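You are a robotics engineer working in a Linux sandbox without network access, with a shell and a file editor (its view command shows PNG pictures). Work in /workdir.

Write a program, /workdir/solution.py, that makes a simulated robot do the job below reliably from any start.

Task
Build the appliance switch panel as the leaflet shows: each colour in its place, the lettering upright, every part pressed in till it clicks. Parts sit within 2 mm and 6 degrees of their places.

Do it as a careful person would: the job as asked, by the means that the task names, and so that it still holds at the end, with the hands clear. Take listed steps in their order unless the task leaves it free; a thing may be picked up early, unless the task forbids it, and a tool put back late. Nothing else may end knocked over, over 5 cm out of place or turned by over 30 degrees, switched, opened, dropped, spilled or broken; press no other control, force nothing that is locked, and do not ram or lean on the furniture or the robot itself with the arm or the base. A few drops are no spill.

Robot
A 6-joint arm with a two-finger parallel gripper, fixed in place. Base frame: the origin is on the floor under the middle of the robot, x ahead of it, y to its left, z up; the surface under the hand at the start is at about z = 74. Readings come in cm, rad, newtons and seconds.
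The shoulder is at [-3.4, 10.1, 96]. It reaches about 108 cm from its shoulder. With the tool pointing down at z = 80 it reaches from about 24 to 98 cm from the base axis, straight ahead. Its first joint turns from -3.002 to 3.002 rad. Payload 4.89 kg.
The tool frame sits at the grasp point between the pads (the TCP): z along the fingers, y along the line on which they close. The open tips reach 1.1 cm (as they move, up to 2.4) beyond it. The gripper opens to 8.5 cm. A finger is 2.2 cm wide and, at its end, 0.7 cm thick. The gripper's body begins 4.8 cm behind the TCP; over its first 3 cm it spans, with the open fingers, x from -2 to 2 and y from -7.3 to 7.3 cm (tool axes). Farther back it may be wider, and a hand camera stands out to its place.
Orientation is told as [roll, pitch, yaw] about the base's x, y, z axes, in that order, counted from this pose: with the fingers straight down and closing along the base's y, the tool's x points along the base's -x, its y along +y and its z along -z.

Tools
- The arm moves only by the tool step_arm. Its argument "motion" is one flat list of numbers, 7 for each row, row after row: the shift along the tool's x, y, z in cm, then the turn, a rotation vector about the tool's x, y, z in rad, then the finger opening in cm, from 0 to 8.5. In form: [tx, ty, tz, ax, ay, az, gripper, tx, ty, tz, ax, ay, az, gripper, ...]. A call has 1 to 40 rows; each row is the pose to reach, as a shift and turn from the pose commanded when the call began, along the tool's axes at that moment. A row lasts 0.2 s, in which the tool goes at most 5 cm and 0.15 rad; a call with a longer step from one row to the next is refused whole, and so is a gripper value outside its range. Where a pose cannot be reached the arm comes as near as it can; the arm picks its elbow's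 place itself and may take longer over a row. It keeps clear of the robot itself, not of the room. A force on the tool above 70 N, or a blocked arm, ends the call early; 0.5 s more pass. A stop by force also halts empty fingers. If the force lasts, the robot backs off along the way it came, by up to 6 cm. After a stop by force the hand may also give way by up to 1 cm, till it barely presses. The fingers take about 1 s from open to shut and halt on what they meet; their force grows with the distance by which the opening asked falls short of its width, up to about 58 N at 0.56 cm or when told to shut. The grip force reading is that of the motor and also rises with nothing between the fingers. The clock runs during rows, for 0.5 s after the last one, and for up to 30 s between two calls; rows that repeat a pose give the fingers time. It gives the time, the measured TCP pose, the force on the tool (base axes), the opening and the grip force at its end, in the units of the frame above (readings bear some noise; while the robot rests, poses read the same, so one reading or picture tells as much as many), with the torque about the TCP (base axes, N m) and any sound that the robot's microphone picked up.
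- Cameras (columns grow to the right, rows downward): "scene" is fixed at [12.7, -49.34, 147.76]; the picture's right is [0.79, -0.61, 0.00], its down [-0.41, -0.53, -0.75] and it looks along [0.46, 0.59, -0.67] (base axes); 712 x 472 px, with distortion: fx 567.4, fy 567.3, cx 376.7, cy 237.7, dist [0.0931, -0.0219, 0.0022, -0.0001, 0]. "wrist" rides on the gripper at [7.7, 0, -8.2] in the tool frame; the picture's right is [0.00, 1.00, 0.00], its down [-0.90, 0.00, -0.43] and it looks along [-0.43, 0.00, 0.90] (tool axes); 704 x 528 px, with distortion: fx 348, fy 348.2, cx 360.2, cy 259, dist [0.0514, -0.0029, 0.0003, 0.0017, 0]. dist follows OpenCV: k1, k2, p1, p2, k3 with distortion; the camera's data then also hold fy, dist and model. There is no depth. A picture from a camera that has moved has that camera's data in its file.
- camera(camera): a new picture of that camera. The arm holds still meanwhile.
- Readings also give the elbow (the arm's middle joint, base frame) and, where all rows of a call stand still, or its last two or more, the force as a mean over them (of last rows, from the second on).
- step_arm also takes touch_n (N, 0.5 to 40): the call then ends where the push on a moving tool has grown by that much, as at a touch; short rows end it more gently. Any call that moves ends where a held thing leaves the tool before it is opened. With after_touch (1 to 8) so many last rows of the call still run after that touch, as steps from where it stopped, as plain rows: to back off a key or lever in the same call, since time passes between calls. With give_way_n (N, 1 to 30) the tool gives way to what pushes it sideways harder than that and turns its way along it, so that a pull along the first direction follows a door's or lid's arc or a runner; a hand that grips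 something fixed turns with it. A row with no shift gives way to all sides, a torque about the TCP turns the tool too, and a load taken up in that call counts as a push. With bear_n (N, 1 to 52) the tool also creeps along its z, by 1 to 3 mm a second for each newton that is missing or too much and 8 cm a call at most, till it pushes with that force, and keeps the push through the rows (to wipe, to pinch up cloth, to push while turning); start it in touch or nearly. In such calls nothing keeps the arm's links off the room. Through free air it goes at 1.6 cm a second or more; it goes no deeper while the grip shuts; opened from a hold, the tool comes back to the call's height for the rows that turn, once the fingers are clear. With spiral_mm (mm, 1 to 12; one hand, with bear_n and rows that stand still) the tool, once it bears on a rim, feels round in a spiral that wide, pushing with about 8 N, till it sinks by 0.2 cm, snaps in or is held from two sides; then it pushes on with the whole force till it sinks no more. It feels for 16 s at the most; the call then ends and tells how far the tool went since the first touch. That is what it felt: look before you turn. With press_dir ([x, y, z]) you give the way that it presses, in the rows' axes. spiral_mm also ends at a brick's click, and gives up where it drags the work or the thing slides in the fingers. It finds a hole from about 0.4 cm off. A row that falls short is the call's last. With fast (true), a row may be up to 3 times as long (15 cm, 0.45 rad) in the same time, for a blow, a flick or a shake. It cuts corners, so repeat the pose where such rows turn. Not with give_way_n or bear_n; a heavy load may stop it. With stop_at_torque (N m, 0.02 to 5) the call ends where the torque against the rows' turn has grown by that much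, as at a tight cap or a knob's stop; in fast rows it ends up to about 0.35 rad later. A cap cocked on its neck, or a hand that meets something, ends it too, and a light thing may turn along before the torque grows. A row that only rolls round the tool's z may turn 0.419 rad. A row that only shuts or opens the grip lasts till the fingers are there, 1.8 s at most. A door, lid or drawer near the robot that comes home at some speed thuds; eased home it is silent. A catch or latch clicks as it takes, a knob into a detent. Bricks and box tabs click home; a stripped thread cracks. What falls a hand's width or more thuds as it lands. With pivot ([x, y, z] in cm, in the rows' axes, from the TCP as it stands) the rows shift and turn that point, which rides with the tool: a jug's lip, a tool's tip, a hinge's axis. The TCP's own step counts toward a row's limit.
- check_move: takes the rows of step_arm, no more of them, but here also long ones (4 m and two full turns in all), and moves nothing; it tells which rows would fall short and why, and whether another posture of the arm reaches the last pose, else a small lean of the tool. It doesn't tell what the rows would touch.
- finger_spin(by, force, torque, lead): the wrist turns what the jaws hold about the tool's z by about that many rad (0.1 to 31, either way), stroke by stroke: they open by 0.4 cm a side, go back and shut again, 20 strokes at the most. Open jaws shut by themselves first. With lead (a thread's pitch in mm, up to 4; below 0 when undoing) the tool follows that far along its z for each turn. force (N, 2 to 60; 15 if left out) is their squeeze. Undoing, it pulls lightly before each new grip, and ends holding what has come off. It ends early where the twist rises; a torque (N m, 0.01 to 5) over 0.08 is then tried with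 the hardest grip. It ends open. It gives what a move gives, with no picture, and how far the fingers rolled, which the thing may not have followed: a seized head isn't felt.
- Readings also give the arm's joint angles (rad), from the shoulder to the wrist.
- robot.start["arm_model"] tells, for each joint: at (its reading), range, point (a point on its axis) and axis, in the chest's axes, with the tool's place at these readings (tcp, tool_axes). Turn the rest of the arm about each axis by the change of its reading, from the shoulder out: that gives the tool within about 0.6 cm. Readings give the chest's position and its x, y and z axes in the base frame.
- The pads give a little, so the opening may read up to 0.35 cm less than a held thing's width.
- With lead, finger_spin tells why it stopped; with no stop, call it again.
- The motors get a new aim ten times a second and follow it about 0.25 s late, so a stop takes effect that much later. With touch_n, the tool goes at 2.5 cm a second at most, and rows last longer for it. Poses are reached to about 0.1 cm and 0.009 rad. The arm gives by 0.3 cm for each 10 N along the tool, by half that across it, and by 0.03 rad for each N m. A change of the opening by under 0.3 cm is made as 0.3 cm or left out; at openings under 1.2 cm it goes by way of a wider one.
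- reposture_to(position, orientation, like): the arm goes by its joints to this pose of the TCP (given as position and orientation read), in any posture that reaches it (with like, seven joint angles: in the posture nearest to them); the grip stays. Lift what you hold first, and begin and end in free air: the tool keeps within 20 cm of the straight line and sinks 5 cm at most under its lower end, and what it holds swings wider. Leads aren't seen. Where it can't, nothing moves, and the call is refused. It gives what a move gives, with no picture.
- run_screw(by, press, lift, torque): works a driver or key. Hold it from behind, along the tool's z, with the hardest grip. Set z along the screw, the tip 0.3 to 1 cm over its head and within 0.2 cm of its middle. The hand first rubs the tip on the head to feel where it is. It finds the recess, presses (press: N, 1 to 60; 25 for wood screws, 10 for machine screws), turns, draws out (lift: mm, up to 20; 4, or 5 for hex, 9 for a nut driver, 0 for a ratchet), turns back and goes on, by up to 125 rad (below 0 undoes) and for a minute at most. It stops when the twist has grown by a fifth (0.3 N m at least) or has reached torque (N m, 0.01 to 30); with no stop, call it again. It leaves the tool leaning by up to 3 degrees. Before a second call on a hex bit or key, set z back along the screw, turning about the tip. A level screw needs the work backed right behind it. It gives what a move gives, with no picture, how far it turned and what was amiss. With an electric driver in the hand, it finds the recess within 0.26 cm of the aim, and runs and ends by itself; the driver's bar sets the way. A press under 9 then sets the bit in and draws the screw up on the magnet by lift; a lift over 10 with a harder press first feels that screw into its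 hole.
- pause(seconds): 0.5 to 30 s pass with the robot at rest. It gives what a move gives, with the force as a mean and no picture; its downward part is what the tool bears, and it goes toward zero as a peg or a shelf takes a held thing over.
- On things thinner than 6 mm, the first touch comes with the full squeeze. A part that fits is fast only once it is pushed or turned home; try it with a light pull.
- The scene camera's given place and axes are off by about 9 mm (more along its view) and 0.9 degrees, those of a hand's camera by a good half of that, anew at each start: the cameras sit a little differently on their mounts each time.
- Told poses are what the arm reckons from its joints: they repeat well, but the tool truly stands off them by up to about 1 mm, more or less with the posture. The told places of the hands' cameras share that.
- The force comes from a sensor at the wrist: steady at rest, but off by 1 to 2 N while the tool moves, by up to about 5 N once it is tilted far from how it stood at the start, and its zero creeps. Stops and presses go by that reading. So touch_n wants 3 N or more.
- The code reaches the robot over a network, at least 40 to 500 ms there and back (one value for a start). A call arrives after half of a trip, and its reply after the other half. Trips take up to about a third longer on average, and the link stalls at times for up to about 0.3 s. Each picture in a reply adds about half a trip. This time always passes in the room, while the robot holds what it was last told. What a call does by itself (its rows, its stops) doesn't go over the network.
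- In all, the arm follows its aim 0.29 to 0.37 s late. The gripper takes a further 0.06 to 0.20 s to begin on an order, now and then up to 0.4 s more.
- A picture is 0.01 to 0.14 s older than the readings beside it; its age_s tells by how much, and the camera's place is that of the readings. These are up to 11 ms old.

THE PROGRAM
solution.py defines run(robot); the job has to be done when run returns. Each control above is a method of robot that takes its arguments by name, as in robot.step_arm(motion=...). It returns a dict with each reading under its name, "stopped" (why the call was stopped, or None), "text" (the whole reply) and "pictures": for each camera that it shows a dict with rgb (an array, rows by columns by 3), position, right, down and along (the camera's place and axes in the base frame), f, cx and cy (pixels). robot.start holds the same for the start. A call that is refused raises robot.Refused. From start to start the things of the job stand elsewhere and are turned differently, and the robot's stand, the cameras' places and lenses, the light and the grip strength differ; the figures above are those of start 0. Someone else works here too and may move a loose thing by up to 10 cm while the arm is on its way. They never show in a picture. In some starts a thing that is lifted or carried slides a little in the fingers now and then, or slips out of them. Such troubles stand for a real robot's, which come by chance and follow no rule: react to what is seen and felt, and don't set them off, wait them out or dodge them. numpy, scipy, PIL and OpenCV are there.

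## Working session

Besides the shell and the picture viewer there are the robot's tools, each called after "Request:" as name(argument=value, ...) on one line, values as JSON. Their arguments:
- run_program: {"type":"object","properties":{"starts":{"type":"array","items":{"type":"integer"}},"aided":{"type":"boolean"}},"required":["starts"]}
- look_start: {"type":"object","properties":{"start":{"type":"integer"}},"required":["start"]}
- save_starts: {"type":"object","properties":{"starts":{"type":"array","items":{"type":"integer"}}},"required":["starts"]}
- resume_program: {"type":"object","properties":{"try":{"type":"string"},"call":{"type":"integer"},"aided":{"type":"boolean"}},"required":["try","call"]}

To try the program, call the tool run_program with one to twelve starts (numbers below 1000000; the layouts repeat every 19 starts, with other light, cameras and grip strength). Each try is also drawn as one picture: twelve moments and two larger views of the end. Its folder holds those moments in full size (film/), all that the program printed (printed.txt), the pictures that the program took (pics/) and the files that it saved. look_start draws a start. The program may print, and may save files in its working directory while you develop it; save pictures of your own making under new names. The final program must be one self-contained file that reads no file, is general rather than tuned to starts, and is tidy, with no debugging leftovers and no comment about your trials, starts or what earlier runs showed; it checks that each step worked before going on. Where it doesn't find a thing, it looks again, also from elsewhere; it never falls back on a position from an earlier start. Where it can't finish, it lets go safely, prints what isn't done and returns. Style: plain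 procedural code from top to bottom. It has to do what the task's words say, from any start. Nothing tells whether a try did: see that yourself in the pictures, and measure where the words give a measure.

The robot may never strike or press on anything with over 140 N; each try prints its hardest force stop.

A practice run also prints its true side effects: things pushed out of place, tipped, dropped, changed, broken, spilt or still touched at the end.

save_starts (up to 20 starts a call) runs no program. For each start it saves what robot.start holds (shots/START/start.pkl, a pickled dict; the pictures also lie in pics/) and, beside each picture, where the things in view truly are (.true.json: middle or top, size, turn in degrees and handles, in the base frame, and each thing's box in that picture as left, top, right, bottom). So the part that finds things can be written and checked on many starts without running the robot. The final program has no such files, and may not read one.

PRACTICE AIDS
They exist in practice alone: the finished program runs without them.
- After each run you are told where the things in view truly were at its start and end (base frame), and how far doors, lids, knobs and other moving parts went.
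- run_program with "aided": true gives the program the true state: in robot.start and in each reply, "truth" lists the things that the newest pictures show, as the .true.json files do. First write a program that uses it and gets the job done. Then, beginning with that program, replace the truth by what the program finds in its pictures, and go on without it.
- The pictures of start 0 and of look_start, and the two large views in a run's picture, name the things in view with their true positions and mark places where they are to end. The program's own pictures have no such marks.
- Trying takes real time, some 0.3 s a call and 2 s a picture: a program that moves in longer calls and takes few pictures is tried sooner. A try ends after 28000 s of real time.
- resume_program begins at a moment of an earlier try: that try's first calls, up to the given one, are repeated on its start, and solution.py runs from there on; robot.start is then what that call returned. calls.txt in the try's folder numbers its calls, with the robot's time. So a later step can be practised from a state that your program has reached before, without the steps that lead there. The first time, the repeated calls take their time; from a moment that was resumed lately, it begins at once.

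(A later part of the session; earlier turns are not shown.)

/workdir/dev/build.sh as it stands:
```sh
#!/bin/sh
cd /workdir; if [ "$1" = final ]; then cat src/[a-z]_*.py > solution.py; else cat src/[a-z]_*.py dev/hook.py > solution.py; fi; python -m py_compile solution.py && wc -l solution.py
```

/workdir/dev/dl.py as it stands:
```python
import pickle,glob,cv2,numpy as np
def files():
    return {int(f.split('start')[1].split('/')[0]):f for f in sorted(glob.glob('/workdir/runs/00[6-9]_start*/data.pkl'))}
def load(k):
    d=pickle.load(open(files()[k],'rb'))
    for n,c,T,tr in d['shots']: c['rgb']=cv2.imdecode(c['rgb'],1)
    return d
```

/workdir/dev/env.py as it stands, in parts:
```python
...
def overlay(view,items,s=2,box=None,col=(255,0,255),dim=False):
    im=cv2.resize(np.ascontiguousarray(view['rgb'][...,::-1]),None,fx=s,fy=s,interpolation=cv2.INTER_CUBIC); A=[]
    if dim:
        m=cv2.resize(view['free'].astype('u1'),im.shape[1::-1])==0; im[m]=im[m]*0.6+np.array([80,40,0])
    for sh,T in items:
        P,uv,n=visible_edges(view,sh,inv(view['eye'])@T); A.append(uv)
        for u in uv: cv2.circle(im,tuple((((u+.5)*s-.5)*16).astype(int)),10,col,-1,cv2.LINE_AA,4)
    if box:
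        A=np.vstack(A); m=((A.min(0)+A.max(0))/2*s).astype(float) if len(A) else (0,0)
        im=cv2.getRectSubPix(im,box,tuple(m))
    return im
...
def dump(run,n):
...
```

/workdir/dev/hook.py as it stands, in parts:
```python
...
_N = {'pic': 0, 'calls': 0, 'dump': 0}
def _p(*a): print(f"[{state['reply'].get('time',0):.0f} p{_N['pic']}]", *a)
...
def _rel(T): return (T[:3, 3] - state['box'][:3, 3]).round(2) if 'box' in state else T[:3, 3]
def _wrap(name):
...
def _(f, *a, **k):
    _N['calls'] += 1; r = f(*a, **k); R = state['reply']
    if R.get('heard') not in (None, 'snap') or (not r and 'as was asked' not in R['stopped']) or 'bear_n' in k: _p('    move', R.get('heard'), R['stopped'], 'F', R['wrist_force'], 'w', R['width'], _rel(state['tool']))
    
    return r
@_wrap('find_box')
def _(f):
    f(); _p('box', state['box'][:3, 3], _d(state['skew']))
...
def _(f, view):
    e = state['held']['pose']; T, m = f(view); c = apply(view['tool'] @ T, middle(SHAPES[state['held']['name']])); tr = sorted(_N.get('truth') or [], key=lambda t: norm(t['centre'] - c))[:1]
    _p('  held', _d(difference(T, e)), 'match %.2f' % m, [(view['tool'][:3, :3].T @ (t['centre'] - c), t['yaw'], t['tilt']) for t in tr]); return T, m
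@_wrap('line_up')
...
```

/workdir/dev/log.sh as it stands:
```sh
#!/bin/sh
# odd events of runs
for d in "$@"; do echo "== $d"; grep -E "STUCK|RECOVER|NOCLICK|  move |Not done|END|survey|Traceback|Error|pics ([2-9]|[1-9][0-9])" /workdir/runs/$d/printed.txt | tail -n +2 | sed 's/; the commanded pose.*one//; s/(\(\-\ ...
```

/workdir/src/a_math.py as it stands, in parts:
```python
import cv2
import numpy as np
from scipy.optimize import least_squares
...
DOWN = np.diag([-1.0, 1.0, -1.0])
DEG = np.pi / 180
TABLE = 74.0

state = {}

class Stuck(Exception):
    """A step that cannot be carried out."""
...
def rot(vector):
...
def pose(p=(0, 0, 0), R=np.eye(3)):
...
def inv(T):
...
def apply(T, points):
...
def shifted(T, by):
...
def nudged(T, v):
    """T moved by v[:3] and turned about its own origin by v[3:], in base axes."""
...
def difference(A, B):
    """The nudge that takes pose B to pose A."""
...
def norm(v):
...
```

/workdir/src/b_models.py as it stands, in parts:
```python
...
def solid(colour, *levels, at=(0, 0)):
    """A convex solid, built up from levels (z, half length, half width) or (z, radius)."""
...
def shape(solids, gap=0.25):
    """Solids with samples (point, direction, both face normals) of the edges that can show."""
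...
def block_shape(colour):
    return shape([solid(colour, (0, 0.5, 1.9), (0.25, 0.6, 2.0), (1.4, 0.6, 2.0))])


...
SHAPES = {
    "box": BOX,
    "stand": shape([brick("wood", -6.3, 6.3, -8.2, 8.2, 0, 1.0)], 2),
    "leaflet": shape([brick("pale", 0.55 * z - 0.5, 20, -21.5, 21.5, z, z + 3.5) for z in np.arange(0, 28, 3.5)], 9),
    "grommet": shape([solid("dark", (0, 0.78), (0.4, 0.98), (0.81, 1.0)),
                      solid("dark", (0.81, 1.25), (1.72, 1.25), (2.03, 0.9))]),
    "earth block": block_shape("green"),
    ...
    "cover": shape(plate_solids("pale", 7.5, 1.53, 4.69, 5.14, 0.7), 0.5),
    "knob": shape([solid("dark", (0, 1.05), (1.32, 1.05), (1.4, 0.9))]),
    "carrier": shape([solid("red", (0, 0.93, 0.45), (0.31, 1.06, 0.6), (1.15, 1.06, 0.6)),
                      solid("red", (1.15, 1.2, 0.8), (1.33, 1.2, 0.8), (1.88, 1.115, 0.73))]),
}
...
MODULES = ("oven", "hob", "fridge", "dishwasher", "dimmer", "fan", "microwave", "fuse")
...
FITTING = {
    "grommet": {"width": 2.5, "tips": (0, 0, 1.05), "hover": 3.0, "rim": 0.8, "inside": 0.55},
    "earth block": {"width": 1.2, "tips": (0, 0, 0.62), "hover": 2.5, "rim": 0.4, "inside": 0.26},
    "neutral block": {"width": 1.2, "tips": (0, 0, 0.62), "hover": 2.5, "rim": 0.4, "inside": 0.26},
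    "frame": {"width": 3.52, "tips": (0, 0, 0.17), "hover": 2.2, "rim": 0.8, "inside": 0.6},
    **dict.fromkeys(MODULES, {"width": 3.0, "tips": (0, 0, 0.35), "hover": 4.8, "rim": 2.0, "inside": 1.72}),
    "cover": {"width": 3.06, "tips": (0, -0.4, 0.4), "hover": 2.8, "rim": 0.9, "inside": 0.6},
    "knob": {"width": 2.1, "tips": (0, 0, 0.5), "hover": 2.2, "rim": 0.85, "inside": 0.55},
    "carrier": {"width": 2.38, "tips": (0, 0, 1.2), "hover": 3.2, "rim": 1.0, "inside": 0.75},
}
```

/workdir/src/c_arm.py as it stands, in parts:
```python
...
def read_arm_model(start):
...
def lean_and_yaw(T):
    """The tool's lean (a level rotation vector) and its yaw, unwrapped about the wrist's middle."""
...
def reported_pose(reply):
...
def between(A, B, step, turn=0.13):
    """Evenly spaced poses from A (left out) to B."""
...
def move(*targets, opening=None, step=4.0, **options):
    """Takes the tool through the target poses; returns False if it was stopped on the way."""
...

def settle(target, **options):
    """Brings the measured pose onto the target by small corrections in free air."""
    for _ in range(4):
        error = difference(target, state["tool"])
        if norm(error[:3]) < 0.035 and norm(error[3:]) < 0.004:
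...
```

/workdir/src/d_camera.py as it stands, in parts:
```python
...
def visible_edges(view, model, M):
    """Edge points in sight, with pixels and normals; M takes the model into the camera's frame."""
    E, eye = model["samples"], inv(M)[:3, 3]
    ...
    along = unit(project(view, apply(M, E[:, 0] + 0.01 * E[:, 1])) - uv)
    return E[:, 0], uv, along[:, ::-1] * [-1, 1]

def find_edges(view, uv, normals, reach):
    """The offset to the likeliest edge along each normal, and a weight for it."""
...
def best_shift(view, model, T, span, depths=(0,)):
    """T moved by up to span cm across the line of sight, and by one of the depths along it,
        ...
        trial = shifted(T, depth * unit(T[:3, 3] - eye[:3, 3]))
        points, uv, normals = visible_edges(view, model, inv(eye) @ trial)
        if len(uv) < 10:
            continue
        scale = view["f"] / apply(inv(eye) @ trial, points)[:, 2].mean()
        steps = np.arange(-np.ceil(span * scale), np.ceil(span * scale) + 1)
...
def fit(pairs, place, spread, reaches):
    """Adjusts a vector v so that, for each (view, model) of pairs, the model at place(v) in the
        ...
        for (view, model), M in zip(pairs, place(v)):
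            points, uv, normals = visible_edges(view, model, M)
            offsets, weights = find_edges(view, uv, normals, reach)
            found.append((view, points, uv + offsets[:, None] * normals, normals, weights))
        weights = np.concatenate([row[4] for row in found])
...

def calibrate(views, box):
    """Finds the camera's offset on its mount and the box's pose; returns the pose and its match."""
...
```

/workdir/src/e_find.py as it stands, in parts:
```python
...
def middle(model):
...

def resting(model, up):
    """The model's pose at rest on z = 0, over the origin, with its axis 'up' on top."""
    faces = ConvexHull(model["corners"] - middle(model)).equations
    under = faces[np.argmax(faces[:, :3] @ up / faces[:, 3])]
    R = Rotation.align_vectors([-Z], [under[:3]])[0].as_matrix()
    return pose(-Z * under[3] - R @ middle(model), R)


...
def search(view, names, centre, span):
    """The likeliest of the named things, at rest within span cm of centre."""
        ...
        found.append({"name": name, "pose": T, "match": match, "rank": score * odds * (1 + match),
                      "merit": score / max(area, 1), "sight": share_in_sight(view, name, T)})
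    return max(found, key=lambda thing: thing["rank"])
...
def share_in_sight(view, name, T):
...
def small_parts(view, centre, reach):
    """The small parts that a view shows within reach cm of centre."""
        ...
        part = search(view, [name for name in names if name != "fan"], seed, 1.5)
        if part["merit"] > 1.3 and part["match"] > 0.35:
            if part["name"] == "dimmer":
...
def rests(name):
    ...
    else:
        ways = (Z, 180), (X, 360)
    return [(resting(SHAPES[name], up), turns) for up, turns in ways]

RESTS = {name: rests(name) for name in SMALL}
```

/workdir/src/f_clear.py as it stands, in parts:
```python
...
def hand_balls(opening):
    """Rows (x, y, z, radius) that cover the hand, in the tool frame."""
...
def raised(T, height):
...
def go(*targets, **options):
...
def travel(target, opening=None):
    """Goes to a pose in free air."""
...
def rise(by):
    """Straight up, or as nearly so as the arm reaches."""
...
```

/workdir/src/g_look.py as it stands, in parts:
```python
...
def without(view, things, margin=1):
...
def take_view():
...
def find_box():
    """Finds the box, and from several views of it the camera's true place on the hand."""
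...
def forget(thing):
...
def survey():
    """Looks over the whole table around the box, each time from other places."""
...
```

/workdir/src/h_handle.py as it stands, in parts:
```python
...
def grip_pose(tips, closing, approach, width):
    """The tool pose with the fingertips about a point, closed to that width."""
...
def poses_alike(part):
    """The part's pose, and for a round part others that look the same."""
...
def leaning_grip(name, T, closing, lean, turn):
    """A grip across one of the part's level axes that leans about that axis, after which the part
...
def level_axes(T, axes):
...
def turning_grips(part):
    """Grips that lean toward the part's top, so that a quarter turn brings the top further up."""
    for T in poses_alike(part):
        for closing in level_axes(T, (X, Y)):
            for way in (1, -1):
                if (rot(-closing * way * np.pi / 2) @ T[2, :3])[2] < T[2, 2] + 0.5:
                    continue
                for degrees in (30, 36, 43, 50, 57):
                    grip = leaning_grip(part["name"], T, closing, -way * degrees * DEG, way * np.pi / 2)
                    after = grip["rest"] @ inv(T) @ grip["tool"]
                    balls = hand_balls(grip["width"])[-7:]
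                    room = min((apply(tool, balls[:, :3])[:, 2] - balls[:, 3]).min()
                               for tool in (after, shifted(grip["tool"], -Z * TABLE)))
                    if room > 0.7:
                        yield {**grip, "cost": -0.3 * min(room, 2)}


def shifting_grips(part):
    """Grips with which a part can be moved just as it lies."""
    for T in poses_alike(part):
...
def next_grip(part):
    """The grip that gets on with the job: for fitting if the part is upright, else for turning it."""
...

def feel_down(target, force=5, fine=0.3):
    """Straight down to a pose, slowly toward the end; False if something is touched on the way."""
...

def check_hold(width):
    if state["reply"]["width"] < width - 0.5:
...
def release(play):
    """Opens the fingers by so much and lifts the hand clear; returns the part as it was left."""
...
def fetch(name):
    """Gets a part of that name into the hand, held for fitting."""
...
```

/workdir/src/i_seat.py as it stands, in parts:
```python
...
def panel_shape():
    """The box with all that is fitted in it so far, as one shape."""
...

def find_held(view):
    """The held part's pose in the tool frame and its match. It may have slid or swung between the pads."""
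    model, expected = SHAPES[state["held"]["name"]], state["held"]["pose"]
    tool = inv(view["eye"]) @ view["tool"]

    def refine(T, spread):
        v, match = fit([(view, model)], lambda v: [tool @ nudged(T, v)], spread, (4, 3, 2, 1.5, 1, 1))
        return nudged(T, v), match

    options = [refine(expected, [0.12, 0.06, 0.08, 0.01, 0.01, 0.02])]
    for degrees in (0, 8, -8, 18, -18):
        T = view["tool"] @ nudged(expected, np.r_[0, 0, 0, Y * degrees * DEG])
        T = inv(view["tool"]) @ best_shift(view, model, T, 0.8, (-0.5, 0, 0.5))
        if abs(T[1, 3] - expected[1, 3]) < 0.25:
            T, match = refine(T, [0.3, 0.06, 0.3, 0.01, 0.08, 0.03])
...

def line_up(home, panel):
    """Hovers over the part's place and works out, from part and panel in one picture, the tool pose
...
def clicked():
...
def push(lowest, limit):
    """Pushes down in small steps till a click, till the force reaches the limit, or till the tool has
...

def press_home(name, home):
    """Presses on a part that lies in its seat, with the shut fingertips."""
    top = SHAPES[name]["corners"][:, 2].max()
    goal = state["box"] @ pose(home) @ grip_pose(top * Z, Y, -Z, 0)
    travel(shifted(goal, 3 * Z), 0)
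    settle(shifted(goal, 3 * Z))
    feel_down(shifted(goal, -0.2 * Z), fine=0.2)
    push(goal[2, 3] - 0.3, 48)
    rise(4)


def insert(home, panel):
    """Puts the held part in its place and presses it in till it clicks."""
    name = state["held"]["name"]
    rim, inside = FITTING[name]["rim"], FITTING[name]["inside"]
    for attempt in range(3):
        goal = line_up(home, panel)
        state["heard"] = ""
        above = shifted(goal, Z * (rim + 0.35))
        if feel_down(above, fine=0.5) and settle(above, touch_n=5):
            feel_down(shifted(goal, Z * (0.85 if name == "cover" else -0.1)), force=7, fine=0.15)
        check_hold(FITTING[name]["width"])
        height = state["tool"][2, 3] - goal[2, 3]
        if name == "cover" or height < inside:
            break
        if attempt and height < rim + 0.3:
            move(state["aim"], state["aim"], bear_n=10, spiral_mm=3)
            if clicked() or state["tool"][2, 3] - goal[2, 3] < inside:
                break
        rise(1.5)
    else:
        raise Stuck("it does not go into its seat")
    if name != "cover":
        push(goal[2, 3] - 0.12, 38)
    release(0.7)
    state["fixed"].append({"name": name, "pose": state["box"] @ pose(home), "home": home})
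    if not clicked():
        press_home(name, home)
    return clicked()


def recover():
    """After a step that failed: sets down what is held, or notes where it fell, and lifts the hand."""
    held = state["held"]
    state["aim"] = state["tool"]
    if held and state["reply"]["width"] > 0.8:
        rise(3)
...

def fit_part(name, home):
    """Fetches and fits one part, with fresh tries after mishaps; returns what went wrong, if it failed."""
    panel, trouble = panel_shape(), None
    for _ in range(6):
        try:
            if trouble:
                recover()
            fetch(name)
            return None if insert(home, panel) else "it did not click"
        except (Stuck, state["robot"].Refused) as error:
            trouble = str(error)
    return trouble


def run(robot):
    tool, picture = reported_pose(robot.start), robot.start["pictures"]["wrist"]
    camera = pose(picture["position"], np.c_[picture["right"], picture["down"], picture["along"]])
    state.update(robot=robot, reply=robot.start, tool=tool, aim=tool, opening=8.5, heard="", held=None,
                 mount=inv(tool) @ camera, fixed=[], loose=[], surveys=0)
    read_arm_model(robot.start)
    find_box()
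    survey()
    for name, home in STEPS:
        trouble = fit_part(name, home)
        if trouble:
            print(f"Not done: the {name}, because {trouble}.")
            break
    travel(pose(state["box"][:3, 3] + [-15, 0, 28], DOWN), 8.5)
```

Request:
run_program(starts=[24], aided=true)

```text
start 24: the program ran to its end; ended at 145 s after 44 calls; force stops 0; side effects: none; picture: runs/015_start24/film.png
truly, at the start (base frame, cm): cable grommet middle [86.0, 39.0, 75.0], turned -94.0 degrees; cable grommet middle [45.8, 1.6, 75.0], turned -81.0 degrees; earth terminal block middle [55.1, 7.8, 74.7], turned -63.0 degrees; neutral terminal block middle [93.3, 36.4, 74.7], turned 4.0 degrees; grid frame middle [66.5, 31.0, 75.6], turned -90.0 degrees; oven switch module middle [81.9, -36.7, 75.2], turned -62.0 degrees; hob switch module middle [63.3, -18.0, 75.2], turned 25.0 degrees; fridge switch module middle [71.6, -27.9, 75.2], turned -49.0 degrees; dishwasher switch module middle [43.5, -24.4, 75.2], turned 48.0 degrees; dimmer module middle [63.9, -39.8, 75.2], turned 7.0 degrees; fan module middle [73.5, -42.1, 75.2], turned 119.0 degrees; microwave switch module middle [57.8, -32.6, 75.2], turned -11.0 degrees; fuse module middle [55.4, -17.1, 75.2], turned -75.0 degrees; cover plate middle [83.5, -22.0, 75.6], turned -90.0 degrees; fuse carrier middle [70.2, 19.9, 74.9], turned -69.0 degrees; control knob middle [78.0, 19.1, 74.7], turned -15.0 degrees
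truly, at the end (base frame, cm): cable grommet middle [86.0, 39.0, 75.0], turned -94.0 degrees; cable grommet middle [45.8, 1.6, 75.0], turned -81.0 degrees; earth terminal block middle [55.1, 7.8, 74.7], turned -63.0 degrees; neutral terminal block middle [93.3, 36.4, 74.7], turned 4.0 degrees; grid frame middle [66.5, 31.0, 75.6], turned -90.0 degrees; oven switch module middle [81.9, -36.7, 75.2], turned -62.0 degrees; hob switch module middle [63.3, -18.0, 75.2], turned 25.0 degrees; fridge switch module middle [71.6, -27.9, 75.2], turned -49.0 degrees; dishwasher switch module middle [43.5, -24.4, 75.2], turned 48.0 degrees; dimmer module middle [63.9, -39.8, 75.2], turned 7.0 degrees; fan module middle [73.5, -42.1, 75.2], turned 119.0 degrees; microwave switch module middle [57.8, -32.6, 75.2], turned -11.0 degrees; fuse module middle [55.4, -17.1, 75.2], turned -75.0 degrees; cover plate middle [83.5, -22.0, 75.6], turned -90.0 degrees; fuse carrier middle [70.2, 19.9, 74.9], turned -69.0 degrees; control knob middle [81.6, 9.2, 74.7], turned -110.0 degrees
hover 
 [[-3 -4 -3 -6 -1 -2 -4 -3 -1  1 -5 -4 -6 -5 -3 -2 -5  2 -5 -1 -7 -1]
 [-3  1  0 -1 -8  1  0 -3 -3  4  2  2 -3 -6 -9 -8 -3 -1 -2  2  0  1]
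 [ 0  1 -3 -2  1  0  3  3 -1 -1 -3  2 -2  3  2  0 -1  1  3  1 -2  3]
 [ 0  1 -1  0  3 -1  2 -4  2  1  4 -2  1  0  1  1  1 -2  1  1  1 -5]
 [ 0  4  5  5  3  5  0  1  5  0  2 -2 -4  4  3  3  2  2  7  5 -2  2]
 [-1 -2  4  2  0  1  2  2  0 -4 -4 -1  1  0 -6  1 -1 -2 -3 -1  0  1]]
down 
 [[-3 -4 -1 -3  2  1 -4  0  0  0  1 -2 -2 -2  2 -6  0  6 -5  0 -4 -5]
 [-3  0  1 -1 -2 -1  2 -1 -1  0  2  2 -2 -2 -4 -5 -4 -1 -5  2 -4  0]
 [ 1  3  1 -1  1 -2 -1  2  3  1  1 -2  1  2  0 -2  2 -4 -3  4  1  0]
 [ 0  1 -1  0  2  1  0 -4  0  0  4  0  1 -2  1  1  1 -2 -1  1  0 -4]
 [ 0  4  4  5  1  5  0  1  5  0  2 -4 -3  5  3  3  2  2  5  5  0  2]
 [-1 -4  6  4 -2  1  2  2  0 -4 -3 -1 -1  0 -6  1 -1 -2 -3  0  0  1]]
```

```bash
cd /workdir && cp -r src /tmp/src_v1 && python - <<'E'
import re
def sub(f,a,b,n=1):
    s=open(f).read(); assert s.count(a)>=1,(f,a); 
    if n==1: assert s.count(a)==1,(f,a,s.count(a))
    open(f,'w').write(s.replace(a,b))
# arm
s=open('src/c_arm.py').read(); s=s[:s.index('def settle')]+'''def true_up():
    """Goes on from the measured pose if that has drifted from the aim by more than the joints' play."""
    drift = difference(state["aim"], state["tool"])
    if norm(drift[:3]) > 0.1 or norm(drift[3:]) > 0.012:
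        state["aim"] = state["tool"]


'''; open('src/c_arm.py','w').write(s)
sub('src/f_clear.py','''    state["aim"] = state["tool"]
    corners = route''','''    true_up()
    corners = route''')
# models
sub('src/b_models.py','''    return shape([solid(colour, (0, 0.5, 1.9), (0.25, 0.6, 2.0), (1.4, 0.6, 2.0))])''',
'''    screws = [solid("yellow", (1.38, 0.25), (1.405, 0.25), at=(0, y)) for y in (-1.35, -0.45, 0.45, 1.35)]
    return shape([solid(colour, (0, 0.5, 1.9), (0.25, 0.6, 2.0), (1.4, 0.6, 2.0)), *screws], 0.12)''')
sub('src/b_models.py','"rim": 1.0, "inside": 0.75}','"rim": 1.0, "inside": 0.9}')
sub('src/b_models.py','"rim": 0.9, "inside": 0.6}','"rim": 0.95, "inside": 0.6}')
sub('src/b_models.py','(2.03, 0.9))]),','(2.03, 0.9))], 0.12),')
sub('src/b_models.py','(1.4, 0.9))]),','(1.4, 0.9))], 0.12),')
sub('src/b_models.py','(1.88, 1.115, 0.73))]),','(1.88, 1.115, 0.73))], 0.12),')
sub('src/e_find.py','''        ways = (Z, 180), (X, 360)
''','''        ways = (Z, 180), (X, 360), (-Z, 180)
''')
# camera
sub('src/d_camera.py','''    """Edge points in sight, with pixels and normals;''','''    """Edge samples in sight, with pixels and normals;''')
sub('src/d_camera.py','    return E[:, 0], uv, along[:, ::-1] * [-1, 1]','    return E, uv, along[:, ::-1] * [-1, 1]')
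sub('src/d_camera.py','''        points, uv, normals = visible_edges(view, model, inv(eye) @ trial)''','''        edges, uv, normals = visible_edges(view, model, inv(eye) @ trial)''')
sub('src/d_camera.py','apply(inv(eye) @ trial, points)[:, 2].mean()','apply(inv(eye) @ trial, edges[:, 0])[:, 2].mean()')
sub('src/d_camera.py','''            points, uv, normals = visible_edges(view, model, M)''','''            edges, uv, normals = visible_edges(view, model, M)''')
sub('src/d_camera.py','found.append((view, points, uv','found.append((view, edges[:, 0], uv')
sub('src/d_camera.py','''def calibrate(views, box):''','''def fit_in_hand(view, model, T, spread):
    """The same for a pose in the tool frame."""
    tool = inv(view["eye"]) @ view["tool"]
    v, match = fit([(view, model)], lambda v: [tool @ nudged(T, v)], spread, (4, 3, 2, 1.5, 1, 1))
    return nudged(T, v), match


def as_seen(view, model, T):
    """A model of just those edges that show clearly, each moved to where the view has it."""
    M = inv(view["eye"]) @ T
    edges, uv, normals = visible_edges(view, model, M)
    offsets, weights = find_edges(view, uv, normals, 2)
    depths = apply(M, edges[:, 0])[:, 2]
    edges[:, 0] += (normals * (offsets * depths / view["f"])[:, None]) @ M[:2, :3]
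    return {"solids": [], "samples": edges[weights > 0.25]}


def calibrate(views, box):''')
# resting
sub('src/e_find.py','''def resting(model, up):
    """The model's pose at rest on z = 0, over the origin, with its axis 'up' on top."""
    faces = ConvexHull(model["corners"] - middle(model)).equations
    under = faces[np.argmax(faces[:, :3] @ up / faces[:, 3])]
    R = Rotation.align_vectors([-Z], [under[:3]])[0].as_matrix()
    return pose(-Z * under[3] - R @ middle(model), R)
''','''def standing(model, R):
    """The model's pose when it is turned by R and touches z = 0, over the origin."""
    return pose(-R @ middle(model) * [1, 1, 0] - Z * (model["corners"] @ R[2]).min(), R)


def resting(model, up):
    """The model's pose at rest on z = 0, with its axis 'up' on top."""
    faces = ConvexHull(model["corners"] - middle(model)).equations
    under = faces[np.argmax(faces[:, :3] @ up / faces[:, 3])]
    return standing(model, Rotation.align_vectors([-Z], [under[:3]])[0].as_matrix())
''')
f='src/h_handle.py'
sub(f,'''    """Grips that lean toward the part's top, so that a quarter turn brings the top further up."""
    for T in poses_alike(part):
        for closing in level_axes(T, (X, Y)):
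            for way in (1, -1):
                if (rot(-closing * way * np.pi / 2) @ T[2, :3])[2] < T[2, 2] + 0.5:
                    continue
                for degrees in (30, 36, 43, 50, 57):
                    grip = leaning_grip(part["name"], T, closing, -way * degrees * DEG, way * np.pi / 2)
                    after = grip["rest"] @ inv(T) @ grip["tool"]
                    balls = hand_balls(grip["width"])[-7:]
                    room = min((apply(tool, balls[:, :3])[:, 2] - balls[:, 3]).min()
                               for tool in (after, shifted(grip["tool"], -Z * TABLE)))
                    if room > 0.7:
                        yield {**grip, "cost": -0.3 * min(room, 2)}
''','''    """Grips that lean toward the part's top, so that a quarter turn brings the top further up.
    A low part, which leaves the hand less room to lean, is let go a little short of that."""
    name = part["name"]
    short = 0 if name in MODULES else 10 * DEG
    for T in poses_alike(part):
        for closing in level_axes(T, (X, Y)):
            for way in (1, -1):
                if (rot(-closing * way * np.pi / 2) @ T[2, :3])[2] < T[2, 2] + 0.5:
                    continue
                for degrees in (30, 36, 43, 50, 57):
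                    grip = leaning_grip(name, T, closing, -way * degrees * DEG, way * np.pi / 2)
                    rest = standing(SHAPES[name], grip["rest"][:3, :3] @ rot(-closing * way * short))
                    balls = hand_balls(grip["width"])[-7:]
                    room = min((apply(tool, balls[:, :3])[:, 2] - balls[:, 3]).min()
                               for tool in (rest @ inv(T) @ grip["tool"], shifted(grip["tool"], -Z * TABLE)))
                    if room > 0.7:
                        yield {**grip, "rest": rest, "cost": -0.3 * min(room, 2)}
''')
s=open(f).read(); a=s.index('def feel_down'); b=s.index('def check_hold')
s=s[:a]+'''def feel_down(target, force=5, fine=0.3, last=1.2):
    """Straight down to a pose, in fine steps for the last part; False if something is touched on the way."""
    true_up()
    rows = between(state["aim"], raised(target, min(state["aim"][2, 3], target[2, 3] + last)), 0.5)
    return move(*rows, *between(rows[-1], target, fine), target, touch_n=force)


def pick(part, grip):
    """Takes hold of a part and lifts it. One that is to be fitted is first viewed between the fingers."""
    tool, model = grip["tool"], SHAPES[part["name"]]
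    travel(shifted(tool, 5 * Z), grip["opening"])
    if not feel_down(tool):
        if state["tool"][2, 3] > tool[2, 3] + 0.25:
            raise Stuck("the fingers met something")
        go(shifted(state["aim"], 0.15 * Z))
    go(state["aim"], opening=0)
    if abs(state["reply"]["width"] - grip["width"] + 0.04) > (0.3 if "rest" in grip else 0.18):
        raise Stuck("the fingers did not close on it")
    held = {**part, "pose": inv(tool) @ grip["part"]}
    held["pose"][[0, 2], 3] = (inv(state["tool"]) @ grip["part"])[[0, 2], 3]
    if "rest" not in grip:
        view = take_view()
        held["pose"][0, 3] = fit_in_hand(view, model, held["pose"], [0.1, 0.08, 0.02, 0.003, 0.003, 0.01])[0][0, 3]
        held["look"] = as_seen(view, model, view["tool"] @ held["pose"])
    forget(part)
    state["held"] = held
    rise(4)
    check_hold(grip["width"])


'''+s[b:]
open(f,'w').write(s)
f='src/i_seat.py'
s=open(f).read(); a=s.index('def find_held'); b=s.index('def line_up')
s=s[:a]+'''def find_held(view):
    """The held part's pose in the tool frame and its match. It may have slid or swung between the pads."""
    model, expected = state["held"]["look"], state["held"]["pose"]
    options = [fit_in_hand(view, model, expected, [0.08, 0.01, 0.06, 0.002, 0.01, 0.003])]
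    for degrees in (0, 8, -8, 18, -18) if options[0][1] < 0.75 else ():
        T = view["tool"] @ nudged(expected, np.r_[0, 0, 0, Y * degrees * DEG])
        T = inv(view["tool"]) @ best_shift(view, model, T, 0.9, (-0.5, 0, 0.5))
        T[1, 3] = expected[1, 3]
        T, match = fit_in_hand(view, model, T, [0.3, 0.01, 0.3, 0.002, 0.08, 0.003])
        options.append((T, match - 0.15))
    return max(options, key=lambda option: option[1])


'''+s[b:]
a=s.index('def press_home'); b=s.index('def recover')
s=s[:a]+'''def press_home(name, home):
    """Presses on a part with the shut fingertips. If it hangs on its seat's rim, rubs it round till it drops in."""
    goal = state["box"] @ pose(home) @ grip_pose(SHAPES[name]["corners"][:, 2].max() * Z, Y, -Z, 0)
    inside = goal[2, 3] + FITTING[name]["inside"]
    travel(shifted(goal, 4 * Z), 0)
    feel_down(shifted(goal, -0.2 * Z), fine=0.2, last=FITTING[name]["rim"] + 0.6)
    for sizes in (np.linspace(0.05, 0.2, 24), np.linspace(0.2, 0.35, 36)):
        if state["tool"][2, 3] > inside:
            centre = pose([*goal[:2, 3], state["aim"][2, 3]], goal[:3, :3])
            circles = [shifted(centre, rot(Z * 30 * DEG * i) @ X * size) for i, size in enumerate(sizes)]
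            move(*circles, centre, centre, bear_n=4)
    if state["tool"][2, 3] < inside:
        push(goal[2, 3] - 0.3, 52)
    rise(4)


def insert(home, panel):
    """Puts the held part in its place and presses it in till it clicks."""
    name = state["held"]["name"]
    rim, inside = FITTING[name]["rim"], FITTING[name]["inside"]
    depth = 0.85 if name == "cover" else -0.1  # the fingers in the cover's windows must stay off the rockers
    for attempt in range(3):
        goal = line_up(home, panel)
        state["heard"] = ""
        feel_down(shifted(goal, Z * depth), force=7, fine=0.15, last=rim + 0.35 - depth)
        check_hold(FITTING[name]["width"])
        height = state["tool"][2, 3] - goal[2, 3]
        if height < (rim + 0.15 if name == "cover" else inside):
            break
        if attempt and height < rim + 0.3:
            move(state["aim"], state["aim"], bear_n=22, spiral_mm=3)
            if clicked() or state["tool"][2, 3] - goal[2, 3] < inside:
                break
        rise(1.5)
    else:
        raise Stuck("it does not go into its seat")
    if name != "cover":
        push(goal[2, 3] - 0.12, 38)
    part = release(0.7)
    state["loose"].append(part)
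    if not clicked():
        press_home(name, home)
    if not clicked():
        raise Stuck("it did not click")
    forget(part)
    state["fixed"].append({"name": name, "pose": state["box"] @ pose(home), "home": home})


'''+s[b:]
s=s.replace('''            return None if insert(home, panel) else "it did not click"
''','''            return insert(home, panel)
''')
open(f,'w').write(s)
E
sed -i "s/P,uv,n=visible_edges/_E,uv,n=visible_edges/" dev/env.py; cat dev/t3.py; cat dev/plan.py | head -40
```

```text
exec(open('/workdir/dev/env.py').read())
ks=[int(a) for a in sys.argv[1:]] or sorted(files())
ims=[]; LL={}; LEAF=pickle.load(open('/workdir/dev/leaf.pkl','rb'))
for k in ks:
    d=use(k); TR=truths(d); t0=time.time()
    views=[(n,make_view(c,8.5)) for n,c,T,tr in d['shots']]
    state['cast']=colour_cast(views[0][1]); seen=set(); G=[]
    for i,(n,v) in enumerate(views):
        if n not in('survey','near'): continue
        v['evidence']=colour_evidence(v); v=without(v,[dict(name='leaflet',pose=LEAF[k])]+[dict(name=nm,pose=T) for nm,T in TR if nm in PLATES]+[dict(name='stand',pose=pose([*T[:2,3],TABLE])) for nm,T in TR if nm in PLATES])
        v=block_out(v,[apply(state['box'],b['corners']) for b in BOX['solids']],1)
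        c=on_level(v,[(v['cx'],v['cy'])],TABLE)[0]
        for p in small_parts(v,c,26 if n=='survey' else 11):
            pc=apply(p['pose'],middle(SHAPES[p['name']]))
            j=np.argmin([norm(apply(T,middle(SHAPES[nm]))-pc) for nm,T in TR]); nm,T=TR[j]; e=norm(apply(T,middle(SHAPES[nm]))-pc)
            ax=np.arccos(min(1,T[:3,2]@p['pose'][:3,2]))/DEG
            if nm not in('grommet','knob'): ax=max(ax,np.arccos(min(1,abs(T[:3,0]@p['pose'][:3,0])))/DEG)
            ok=nm.replace('fan','dimmer')==p['name'] and e<0.4 and ax<8
            if 'lights' in p and p['sight']>.8: LL.setdefault(nm,[]).append(p['lights'][0])
            if ok: seen.add(j); G.append((n=='near',e,ax,p['merit'],p['match']))
            elif p['sight']>.6 and not (p['name']=='knob' and e>2.5 and p['pose'][2,2]>.9):
                print('  BAD',len(ims),k,i,n,p['name'],'truth',nm,'e %.2f ax %.0f merit %.2f match %.2f sight %.2f'%(e,ax,p['merit'],p['match'],p['sight']))
                im=overlay(v,[(SHAPES[p['name']],p['pose'])],3,(240,240),dim=True).copy(); cv2.putText(im,str(len(ims))+p['name'],(3,15),0,.5,(255,255,255)); ims.append(im)
    G=np.array(G); N=G[G[:,0]>0]
    print(k,'missing',[nm for j,(nm,T) in enumerate(TR) if j not in seen and nm in SMALL],'near e',N[:,1].max().round(2),'ax',N[:,2].max().round(1),'merit',np.percentile(G[:,3],[0,10,50]),'match',np.percentile(G[:,4],[0,10,50]),round(time.time()-t0,1))
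if ims: mont(ims[:24],6,'/tmp/m%d.png'%ks[0])
for k,v in LL.items(): print(k,np.percentile(v,[0,5,50,95,100]))
exec(open('/workdir/dev/env.py').read())
for k in sorted(files()):
    d=use(k); read_arm_model(d['start']); t0=time.time()
    TR=truths(d); box=state['box']
    state.update(fixed=[dict(name='box',pose=box),dict(name='leaflet',pose=pickle.load(open('dev/leaf.pkl','rb'))[k])]+[dict(name='stand',pose=pose([*T[:2,3],TABLE])) for n,T in TR if n in PLATES],loose=[dict(name=n,pose=T,sight=1) for n,T in TR],held=None)
    state['aim']=state['tool']=pose([60,0,90],DOWN); out=[]
    for name,home in STEPS:
        part=[t for t in state['loose'] if t['name']==name]
        if not part: continue
        part=part[0]
        if upright(part): g=best_grip(part,fitting_grips(part)); tag=''
        else: g=best_grip(part,turning_grips(part))
        if g is None:
            g=best_grip(part,shifting_grips(part)); out.append(f"{name}:{'shift' if g else 'BLOCKED'}(r{apart(place(part),state['arm']['points'][0]):.0f} {(place(part)-box[:3,3])[:2].round()})")
        forget(part)
        if g and 'rest' in g:
            state['held']={**part,'pose':inv(g['tool'])@g['part']}; state['aim']=state['tool']=shifted(g['tool'],4*Z); state['reply']={'width':g['width']}
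            try:
                L=landing(g['rest'],[]); R=route(shifted(L,4.5*Z),g['width'])
                if '-v' in sys.argv: print(name,(lean_and_yaw(g['tool'])/DEG).round(),(lean_and_yaw(L)/DEG).round(),g['tool'][:3,3],L[:3,3],len(R),R[0][2,3],clearance(L,g['width'],obstacles()),clearance(g['tool'],g['width'],obstacles()))
            except Stuck as e: out.append(name+':'+str(e))
            state['held']=None
        state['fixed'].append(dict(name=name,pose=box@pose(home)))
    print(k,out,round(time.time()-t0,1))
    if '-v' in sys.argv: break
```

```bash
cd /workdir && python - <<'E'
f='src/e_find.py'; s=open(f).read()
s=s.replace("ways = (Z, 180), (X, 360), (-Z, 180)","ways = (Z, 180), (X, 180), (-X, 180), (-Z, 180)")
open(f,'w').write(s)
E
cat > /tmp/a.py <<'E'
exec(open('/workdir/dev/env.py').read())
for run,n,p in(('011_start20',22,(-14.43,10.35)),('011_start20',23,(-13.02,11.36)),('011_start20',24,(-14.9,15.03)),('011_start20',26,(0,-20.7)),('011_start20',28,(0,-20.7))):
    v=dump(run,n); c=state['box'][:3,3]+[*p,0.7]
    v=without(v,state['fixed'])
    old=RESTS['neutral block']; o=[]
    for r in old:
        RESTS['neutral block']=[r]
        t=search(v,['neutral block'],c,1.5); o.append('%s m%.2f r%.0f me%.1f'%(t['pose'][2,:3].round().astype(int),t['match'],t['rank'],t['merit']))
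    RESTS['neutral block']=old
    t=small_parts(v,c,2)[0]; print(n,o,t['name'],t['pose'][2,:3].round())
    state['aim']=state['tool']; g=next_grip(t); print('   ',g and ((lean_and_yaw(g['tool'])/DEG).round(),g.get('rest',np.eye(4))[2].round(2),g['cost'],g['gap']))
E
python /tmp/a.py; (python dev/t3.py 1 2 3 4 5 6 7 8 9 > /tmp/t3a.txt &  python dev/t3.py 10 11 12 13 14 15 16 17 18 19 > /tmp/t3b.txt; wait); cut -c1-170 /tmp/t3a.txt /tmp/t3b.txt
```

```text
22 ['[0 0 1] m1.00 r35 me2.7', '[1 0 0] m0.54 r23 me2.1', '[-1  0  0] m0.61 r25 me2.1', '[ 0  0 -1] m0.71 r29 me2.7'] neutral block [-0.  0.  1.]
    (array([ -0.,   0., -55.]), array([0., 0., 1., 0.]), 0, np.float64(0.6193323789793596))
23 ['[0 0 1] m0.29 r23 me2.7', '[1 0 0] m0.57 r33 me2.9', '[-1  0  0] m1.00 r48 me3.3', '[ 0  0 -1] m0.47 r35 me3.6'] neutral block [-1. -0.  0.]
    None
24 ['[0 0 1] m0.46 r24 me2.6', '[1 0 0] m0.58 r31 me2.8', '[-1  0  0] m1.00 r44 me3.1', '[ 0  0 -1] m0.74 r38 me3.5'] neutral block [-1.  0.  0.]
    (array([-15.,  40.,  21.]), array([-0.17,  0.  ,  0.98,  0.09]), -0.6, np.float64(0.6560740940636466))
26 ['[0 0 1] m0.43 r22 me2.4', '[1 0 0] m0.58 r29 me2.6', '[-1  0  0] m1.00 r42 me3.0', '[ 0  0 -1] m0.74 r36 me3.3'] neutral block [-1. -0.  0.]
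    (array([ 0., 43., -0.]), array([-0.17,  0.  ,  0.98,  0.09]), -0.6, np.float64(0.3623890569099844))
28 ['[0 0 1] m0.43 r23 me2.5', '[1 0 0] m0.99 r44 me3.2', '[-1  0  0] m0.62 r32 me2.8', '[ 0  0 -1] m0.74 r37 me3.4'] neutral block [ 1. -0.  0.]
    (array([ 14.,  41., -19.]), array([0.17, 0.  , 0.98, 0.09]), -0.6, np.float64(0.5157879701151433))
1 missing [] near e 0.12 ax 2.3 merit [1.943 2.126 2.857] match [0.643 0.736 0.833] 11.8
2 missing [] near e 0.1 ax 2.2 merit [2.336 2.463 3.03 ] match [0.696 0.734 0.832] 13.9
  BAD 0 3 10 survey neutral block truth frame e 40.44 ax 180 merit 2.16 match 0.40 sight 1.00
  BAD 1 3 10 survey neutral block truth neutral block e 38.20 ax 180 merit 2.33 match 0.42 sight 0.99
3 missing [] near e 0.13 ax 2.8 merit [2.198 2.516 3.051] match [0.694 0.732 0.838] 13.0
  BAD 2 4 14 survey fuse truth fuse e 0.86 ax 1 merit 3.12 match 0.71 sight 0.75
4 missing [] near e 0.16 ax 2.5 merit [2.118 2.375 3.058] match [0.688 0.745 0.824] 11.4
  BAD 3 5 11 survey neutral block truth grommet e 29.02 ax 180 merit 2.25 match 0.42 sight 1.00
  BAD 4 5 11 survey neutral block truth grommet e 29.52 ax 180 merit 2.17 match 0.43 sight 0.99
  BAD 5 5 11 survey neutral block truth grommet e 30.36 ax 180 merit 2.06 match 0.50 sight 0.75
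5 missing [] near e 0.26 ax 2.3 merit [1.696 2.321 2.977] match [0.606 0.74  0.824] 14.5
6 missing [] near e 0.13 ax 2.2 merit [1.632 2.238 2.99 ] match [0.572 0.682 0.788] 13.1
7 missing [] near e 0.12 ax 2.2 merit [1.981 2.592 3.125] match [0.691 0.746 0.821] 12.4
8 missing [] near e 0.19 ax 2.5 merit [2.357 2.484 3.012] match [0.664 0.745 0.844] 11.7
  BAD 6 9 11 survey neutral block truth neutral block e 22.29 ax 180 merit 2.08 match 0.42 sight 1.00
9 missing [] near e 0.27 ax 2.4 merit [2.551 2.692 3.204] match [0.676 0.749 0.821] 12.2
fan [0.011 0.034 0.108 0.226 0.257]
dimmer [0.4   0.425 0.5   0.536 0.542]
10 missing [] near e 0.15 ax 2.7 merit [1.856 2.449 2.882] match [0.617 0.737 0.878] 13.1
11 missing [] near e 0.13 ax 2.2 merit [2.039 2.462 2.901] match [0.651 0.729 0.819] 13.6
  BAD 0 12 12 survey earth block truth earth block e 0.80 ax 0 merit 2.00 match 0.75 sight 1.00
12 missing [] near e 0.23 ax 2.5 merit [1.87  2.409 2.97 ] match [0.727 0.766 0.839] 11.4
13 missing [] near e 0.14 ax 2.7 merit [1.798 2.236 2.96 ] match [0.608 0.651 0.758] 11.8
14 missing [] near e 0.21 ax 2.7 merit [1.883 2.273 2.87 ] match [0.706 0.731 0.846] 11.3
  BAD 1 15 11 survey neutral block truth frame e 42.01 ax 180 merit 2.31 match 0.43 sight 0.98
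15 missing [] near e 0.15 ax 2.6 merit [2.056 2.577 2.959] match [0.62  0.721 0.827] 17.1
16 missing [] near e 0.16 ax 2.3 merit [1.817 2.515 2.984] match [0.63  0.708 0.829] 13.6
17 missing [] near e 0.22 ax 2.2 merit [1.896 2.379 2.921] match [0.678 0.758 0.838] 14.9
18 missing [] near e 0.18 ax 2.1 merit [2.038 2.408 2.85 ] match [0.663 0.72  0.855] 11.7
19 missing [] near e 0.19 ax 2.1 merit [2.238 2.582 3.061] match [0.719 0.745 0.815] 15.1
dimmer [0.408 0.439 0.5   0.545 0.584]
fan [0.007 0.031 0.156 0.246 0.311]
```

```bash
cd /workdir && python - <<'E'
def sub(f,a,b):
    s=open(f).read(); assert s.count(a)==1,(f,a,s.count(a)); open(f,'w').write(s.replace(a,b))
f='src/e_find.py'
sub(f,'''                      "merit": score / max(area, 1), "sight": share_in_sight(view, name, T)})''',
'''                      "real": score > 1.3 * max(area, 1) and match > (0.35 if odds == 1 else 0.55),
                      "sight": share_in_sight(view, name, T)})''')
sub(f,'''if part["merit"] > 1.3 and part["match"] > 0.35:''','''if part["real"]:''')
f='src/i_seat.py'
s=open(f).read(); a=s.index('def fit_part')
s=s[:a]+'''def fit_part(name, home):
    """Fetches and fits one part, with fresh tries after mishaps."""
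    panel = panel_shape()
    for attempt in range(1, TRIES + 1):
        try:
            if attempt > 1:
                recover()
            fetch(name)
            return insert(home, panel)
        except (Stuck, state["robot"].Refused):
            if attempt == TRIES:
                raise


def withdraw():
    """Lets go of whatever is still held and takes the hand up, clear of the work."""
    with suppress(Stuck, state["robot"].Refused):
        recover()
    with suppress(Stuck, state["robot"].Refused):
        if state["held"]:
            feel_down(pose([*state["tool"][:2, 3], TABLE], state["tool"][:3, :3]))
            release(1.4)
        travel(pose((48, state["tool"][1, 3] / 2, TABLE + 28), DOWN), 8.5)


def run(robot):
    tool, picture = reported_pose(robot.start), robot.start["pictures"]["wrist"]
    camera = pose(picture["position"], np.c_[picture["right"], picture["down"], picture["along"]])
    state.update(robot=robot, reply=robot.start, tool=tool, aim=tool, opening=8.5, heard="", held=None,
                 mount=inv(tool) @ camera, fixed=[], loose=[], surveys=0)
    read_arm_model(robot.start)
    steps = list(STEPS)
    try:
        find_box()
        survey()
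        while steps:
            fit_part(*steps[0])
            steps.pop(0)
    except (Stuck, robot.Refused) as error:
        print(f"Stopped at the {steps[0][0]}: {error}. Not fitted: {', '.join(name for name, _ in steps)}.")
    withdraw()
'''
open(f,'w').write(s)
sub('src/a_math.py','import cv2\n','from contextlib import suppress\n\nimport cv2\n')
sub('src/a_math.py','TABLE = 74.0\n','TABLE = 74.0\nTRIES = 8\n')
# hook
f='dev/hook.py'
sub(f,'''    
    return r
@_wrap('find_box')''','''    h = state['held']; t = h and _true(h['name'], state['tool'][:3, 3], R.get('truth'))
    if t:
        rel = apply(inv(state['tool']), t['centre']); old = h.setdefault('_rel', rel); h['_n'] = h.get('_n', 0) + 1
        if norm(rel - old) > 0.22 and R['wrist_force'][2] < 6:
            _p('    SLID', h['name'], rel - old, 'tilt', t['tilt'], 'call', h['_n'], 'at', _rel(state['tool']), 'w', R['width']); h['_rel'] = rel
    return r
def _true(name, c, truth):
    key = {'earth block': 'earth', 'neutral block': 'neutral', 'fuse': 'fuse module'}.get(name, name)
    return min((t for t in truth or [] if key in t['name']), key=lambda t: norm(t['centre'] - c), default=None)
@_wrap('as_seen')
def _(f, view, model, T):
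    m = f(view, model, T); _N['look'] = (len(m['samples']), len(visible_edges(view, model, inv(view['eye']) @ T)[0])); return m
@_wrap('find_box')''')
sub(f,"tr = sorted(_N.get('truth') or [], key=lambda t: norm(t['centre'] - c))[:1]","tr = [t for t in [_true(state['held']['name'], c, _N.get('truth'))] if t]")
sub(f,"'match %.2f' % m, [(","'match %.2f' % m, _N['look'], [(")
sub(f,"if R.get('heard') not in (None, 'snap') or","if R.get('heard') not in (None, 'snap') or")
E
sed -i "s/p\['merit'\]/0/g" dev/t3.py; sed -i 's/STUCK|RECOVER/SLID|STUCK|RECOVER/; s/Not done/Stopped at/' dev/log.sh; dev/build.sh
```

```text
1590 solution.py
```

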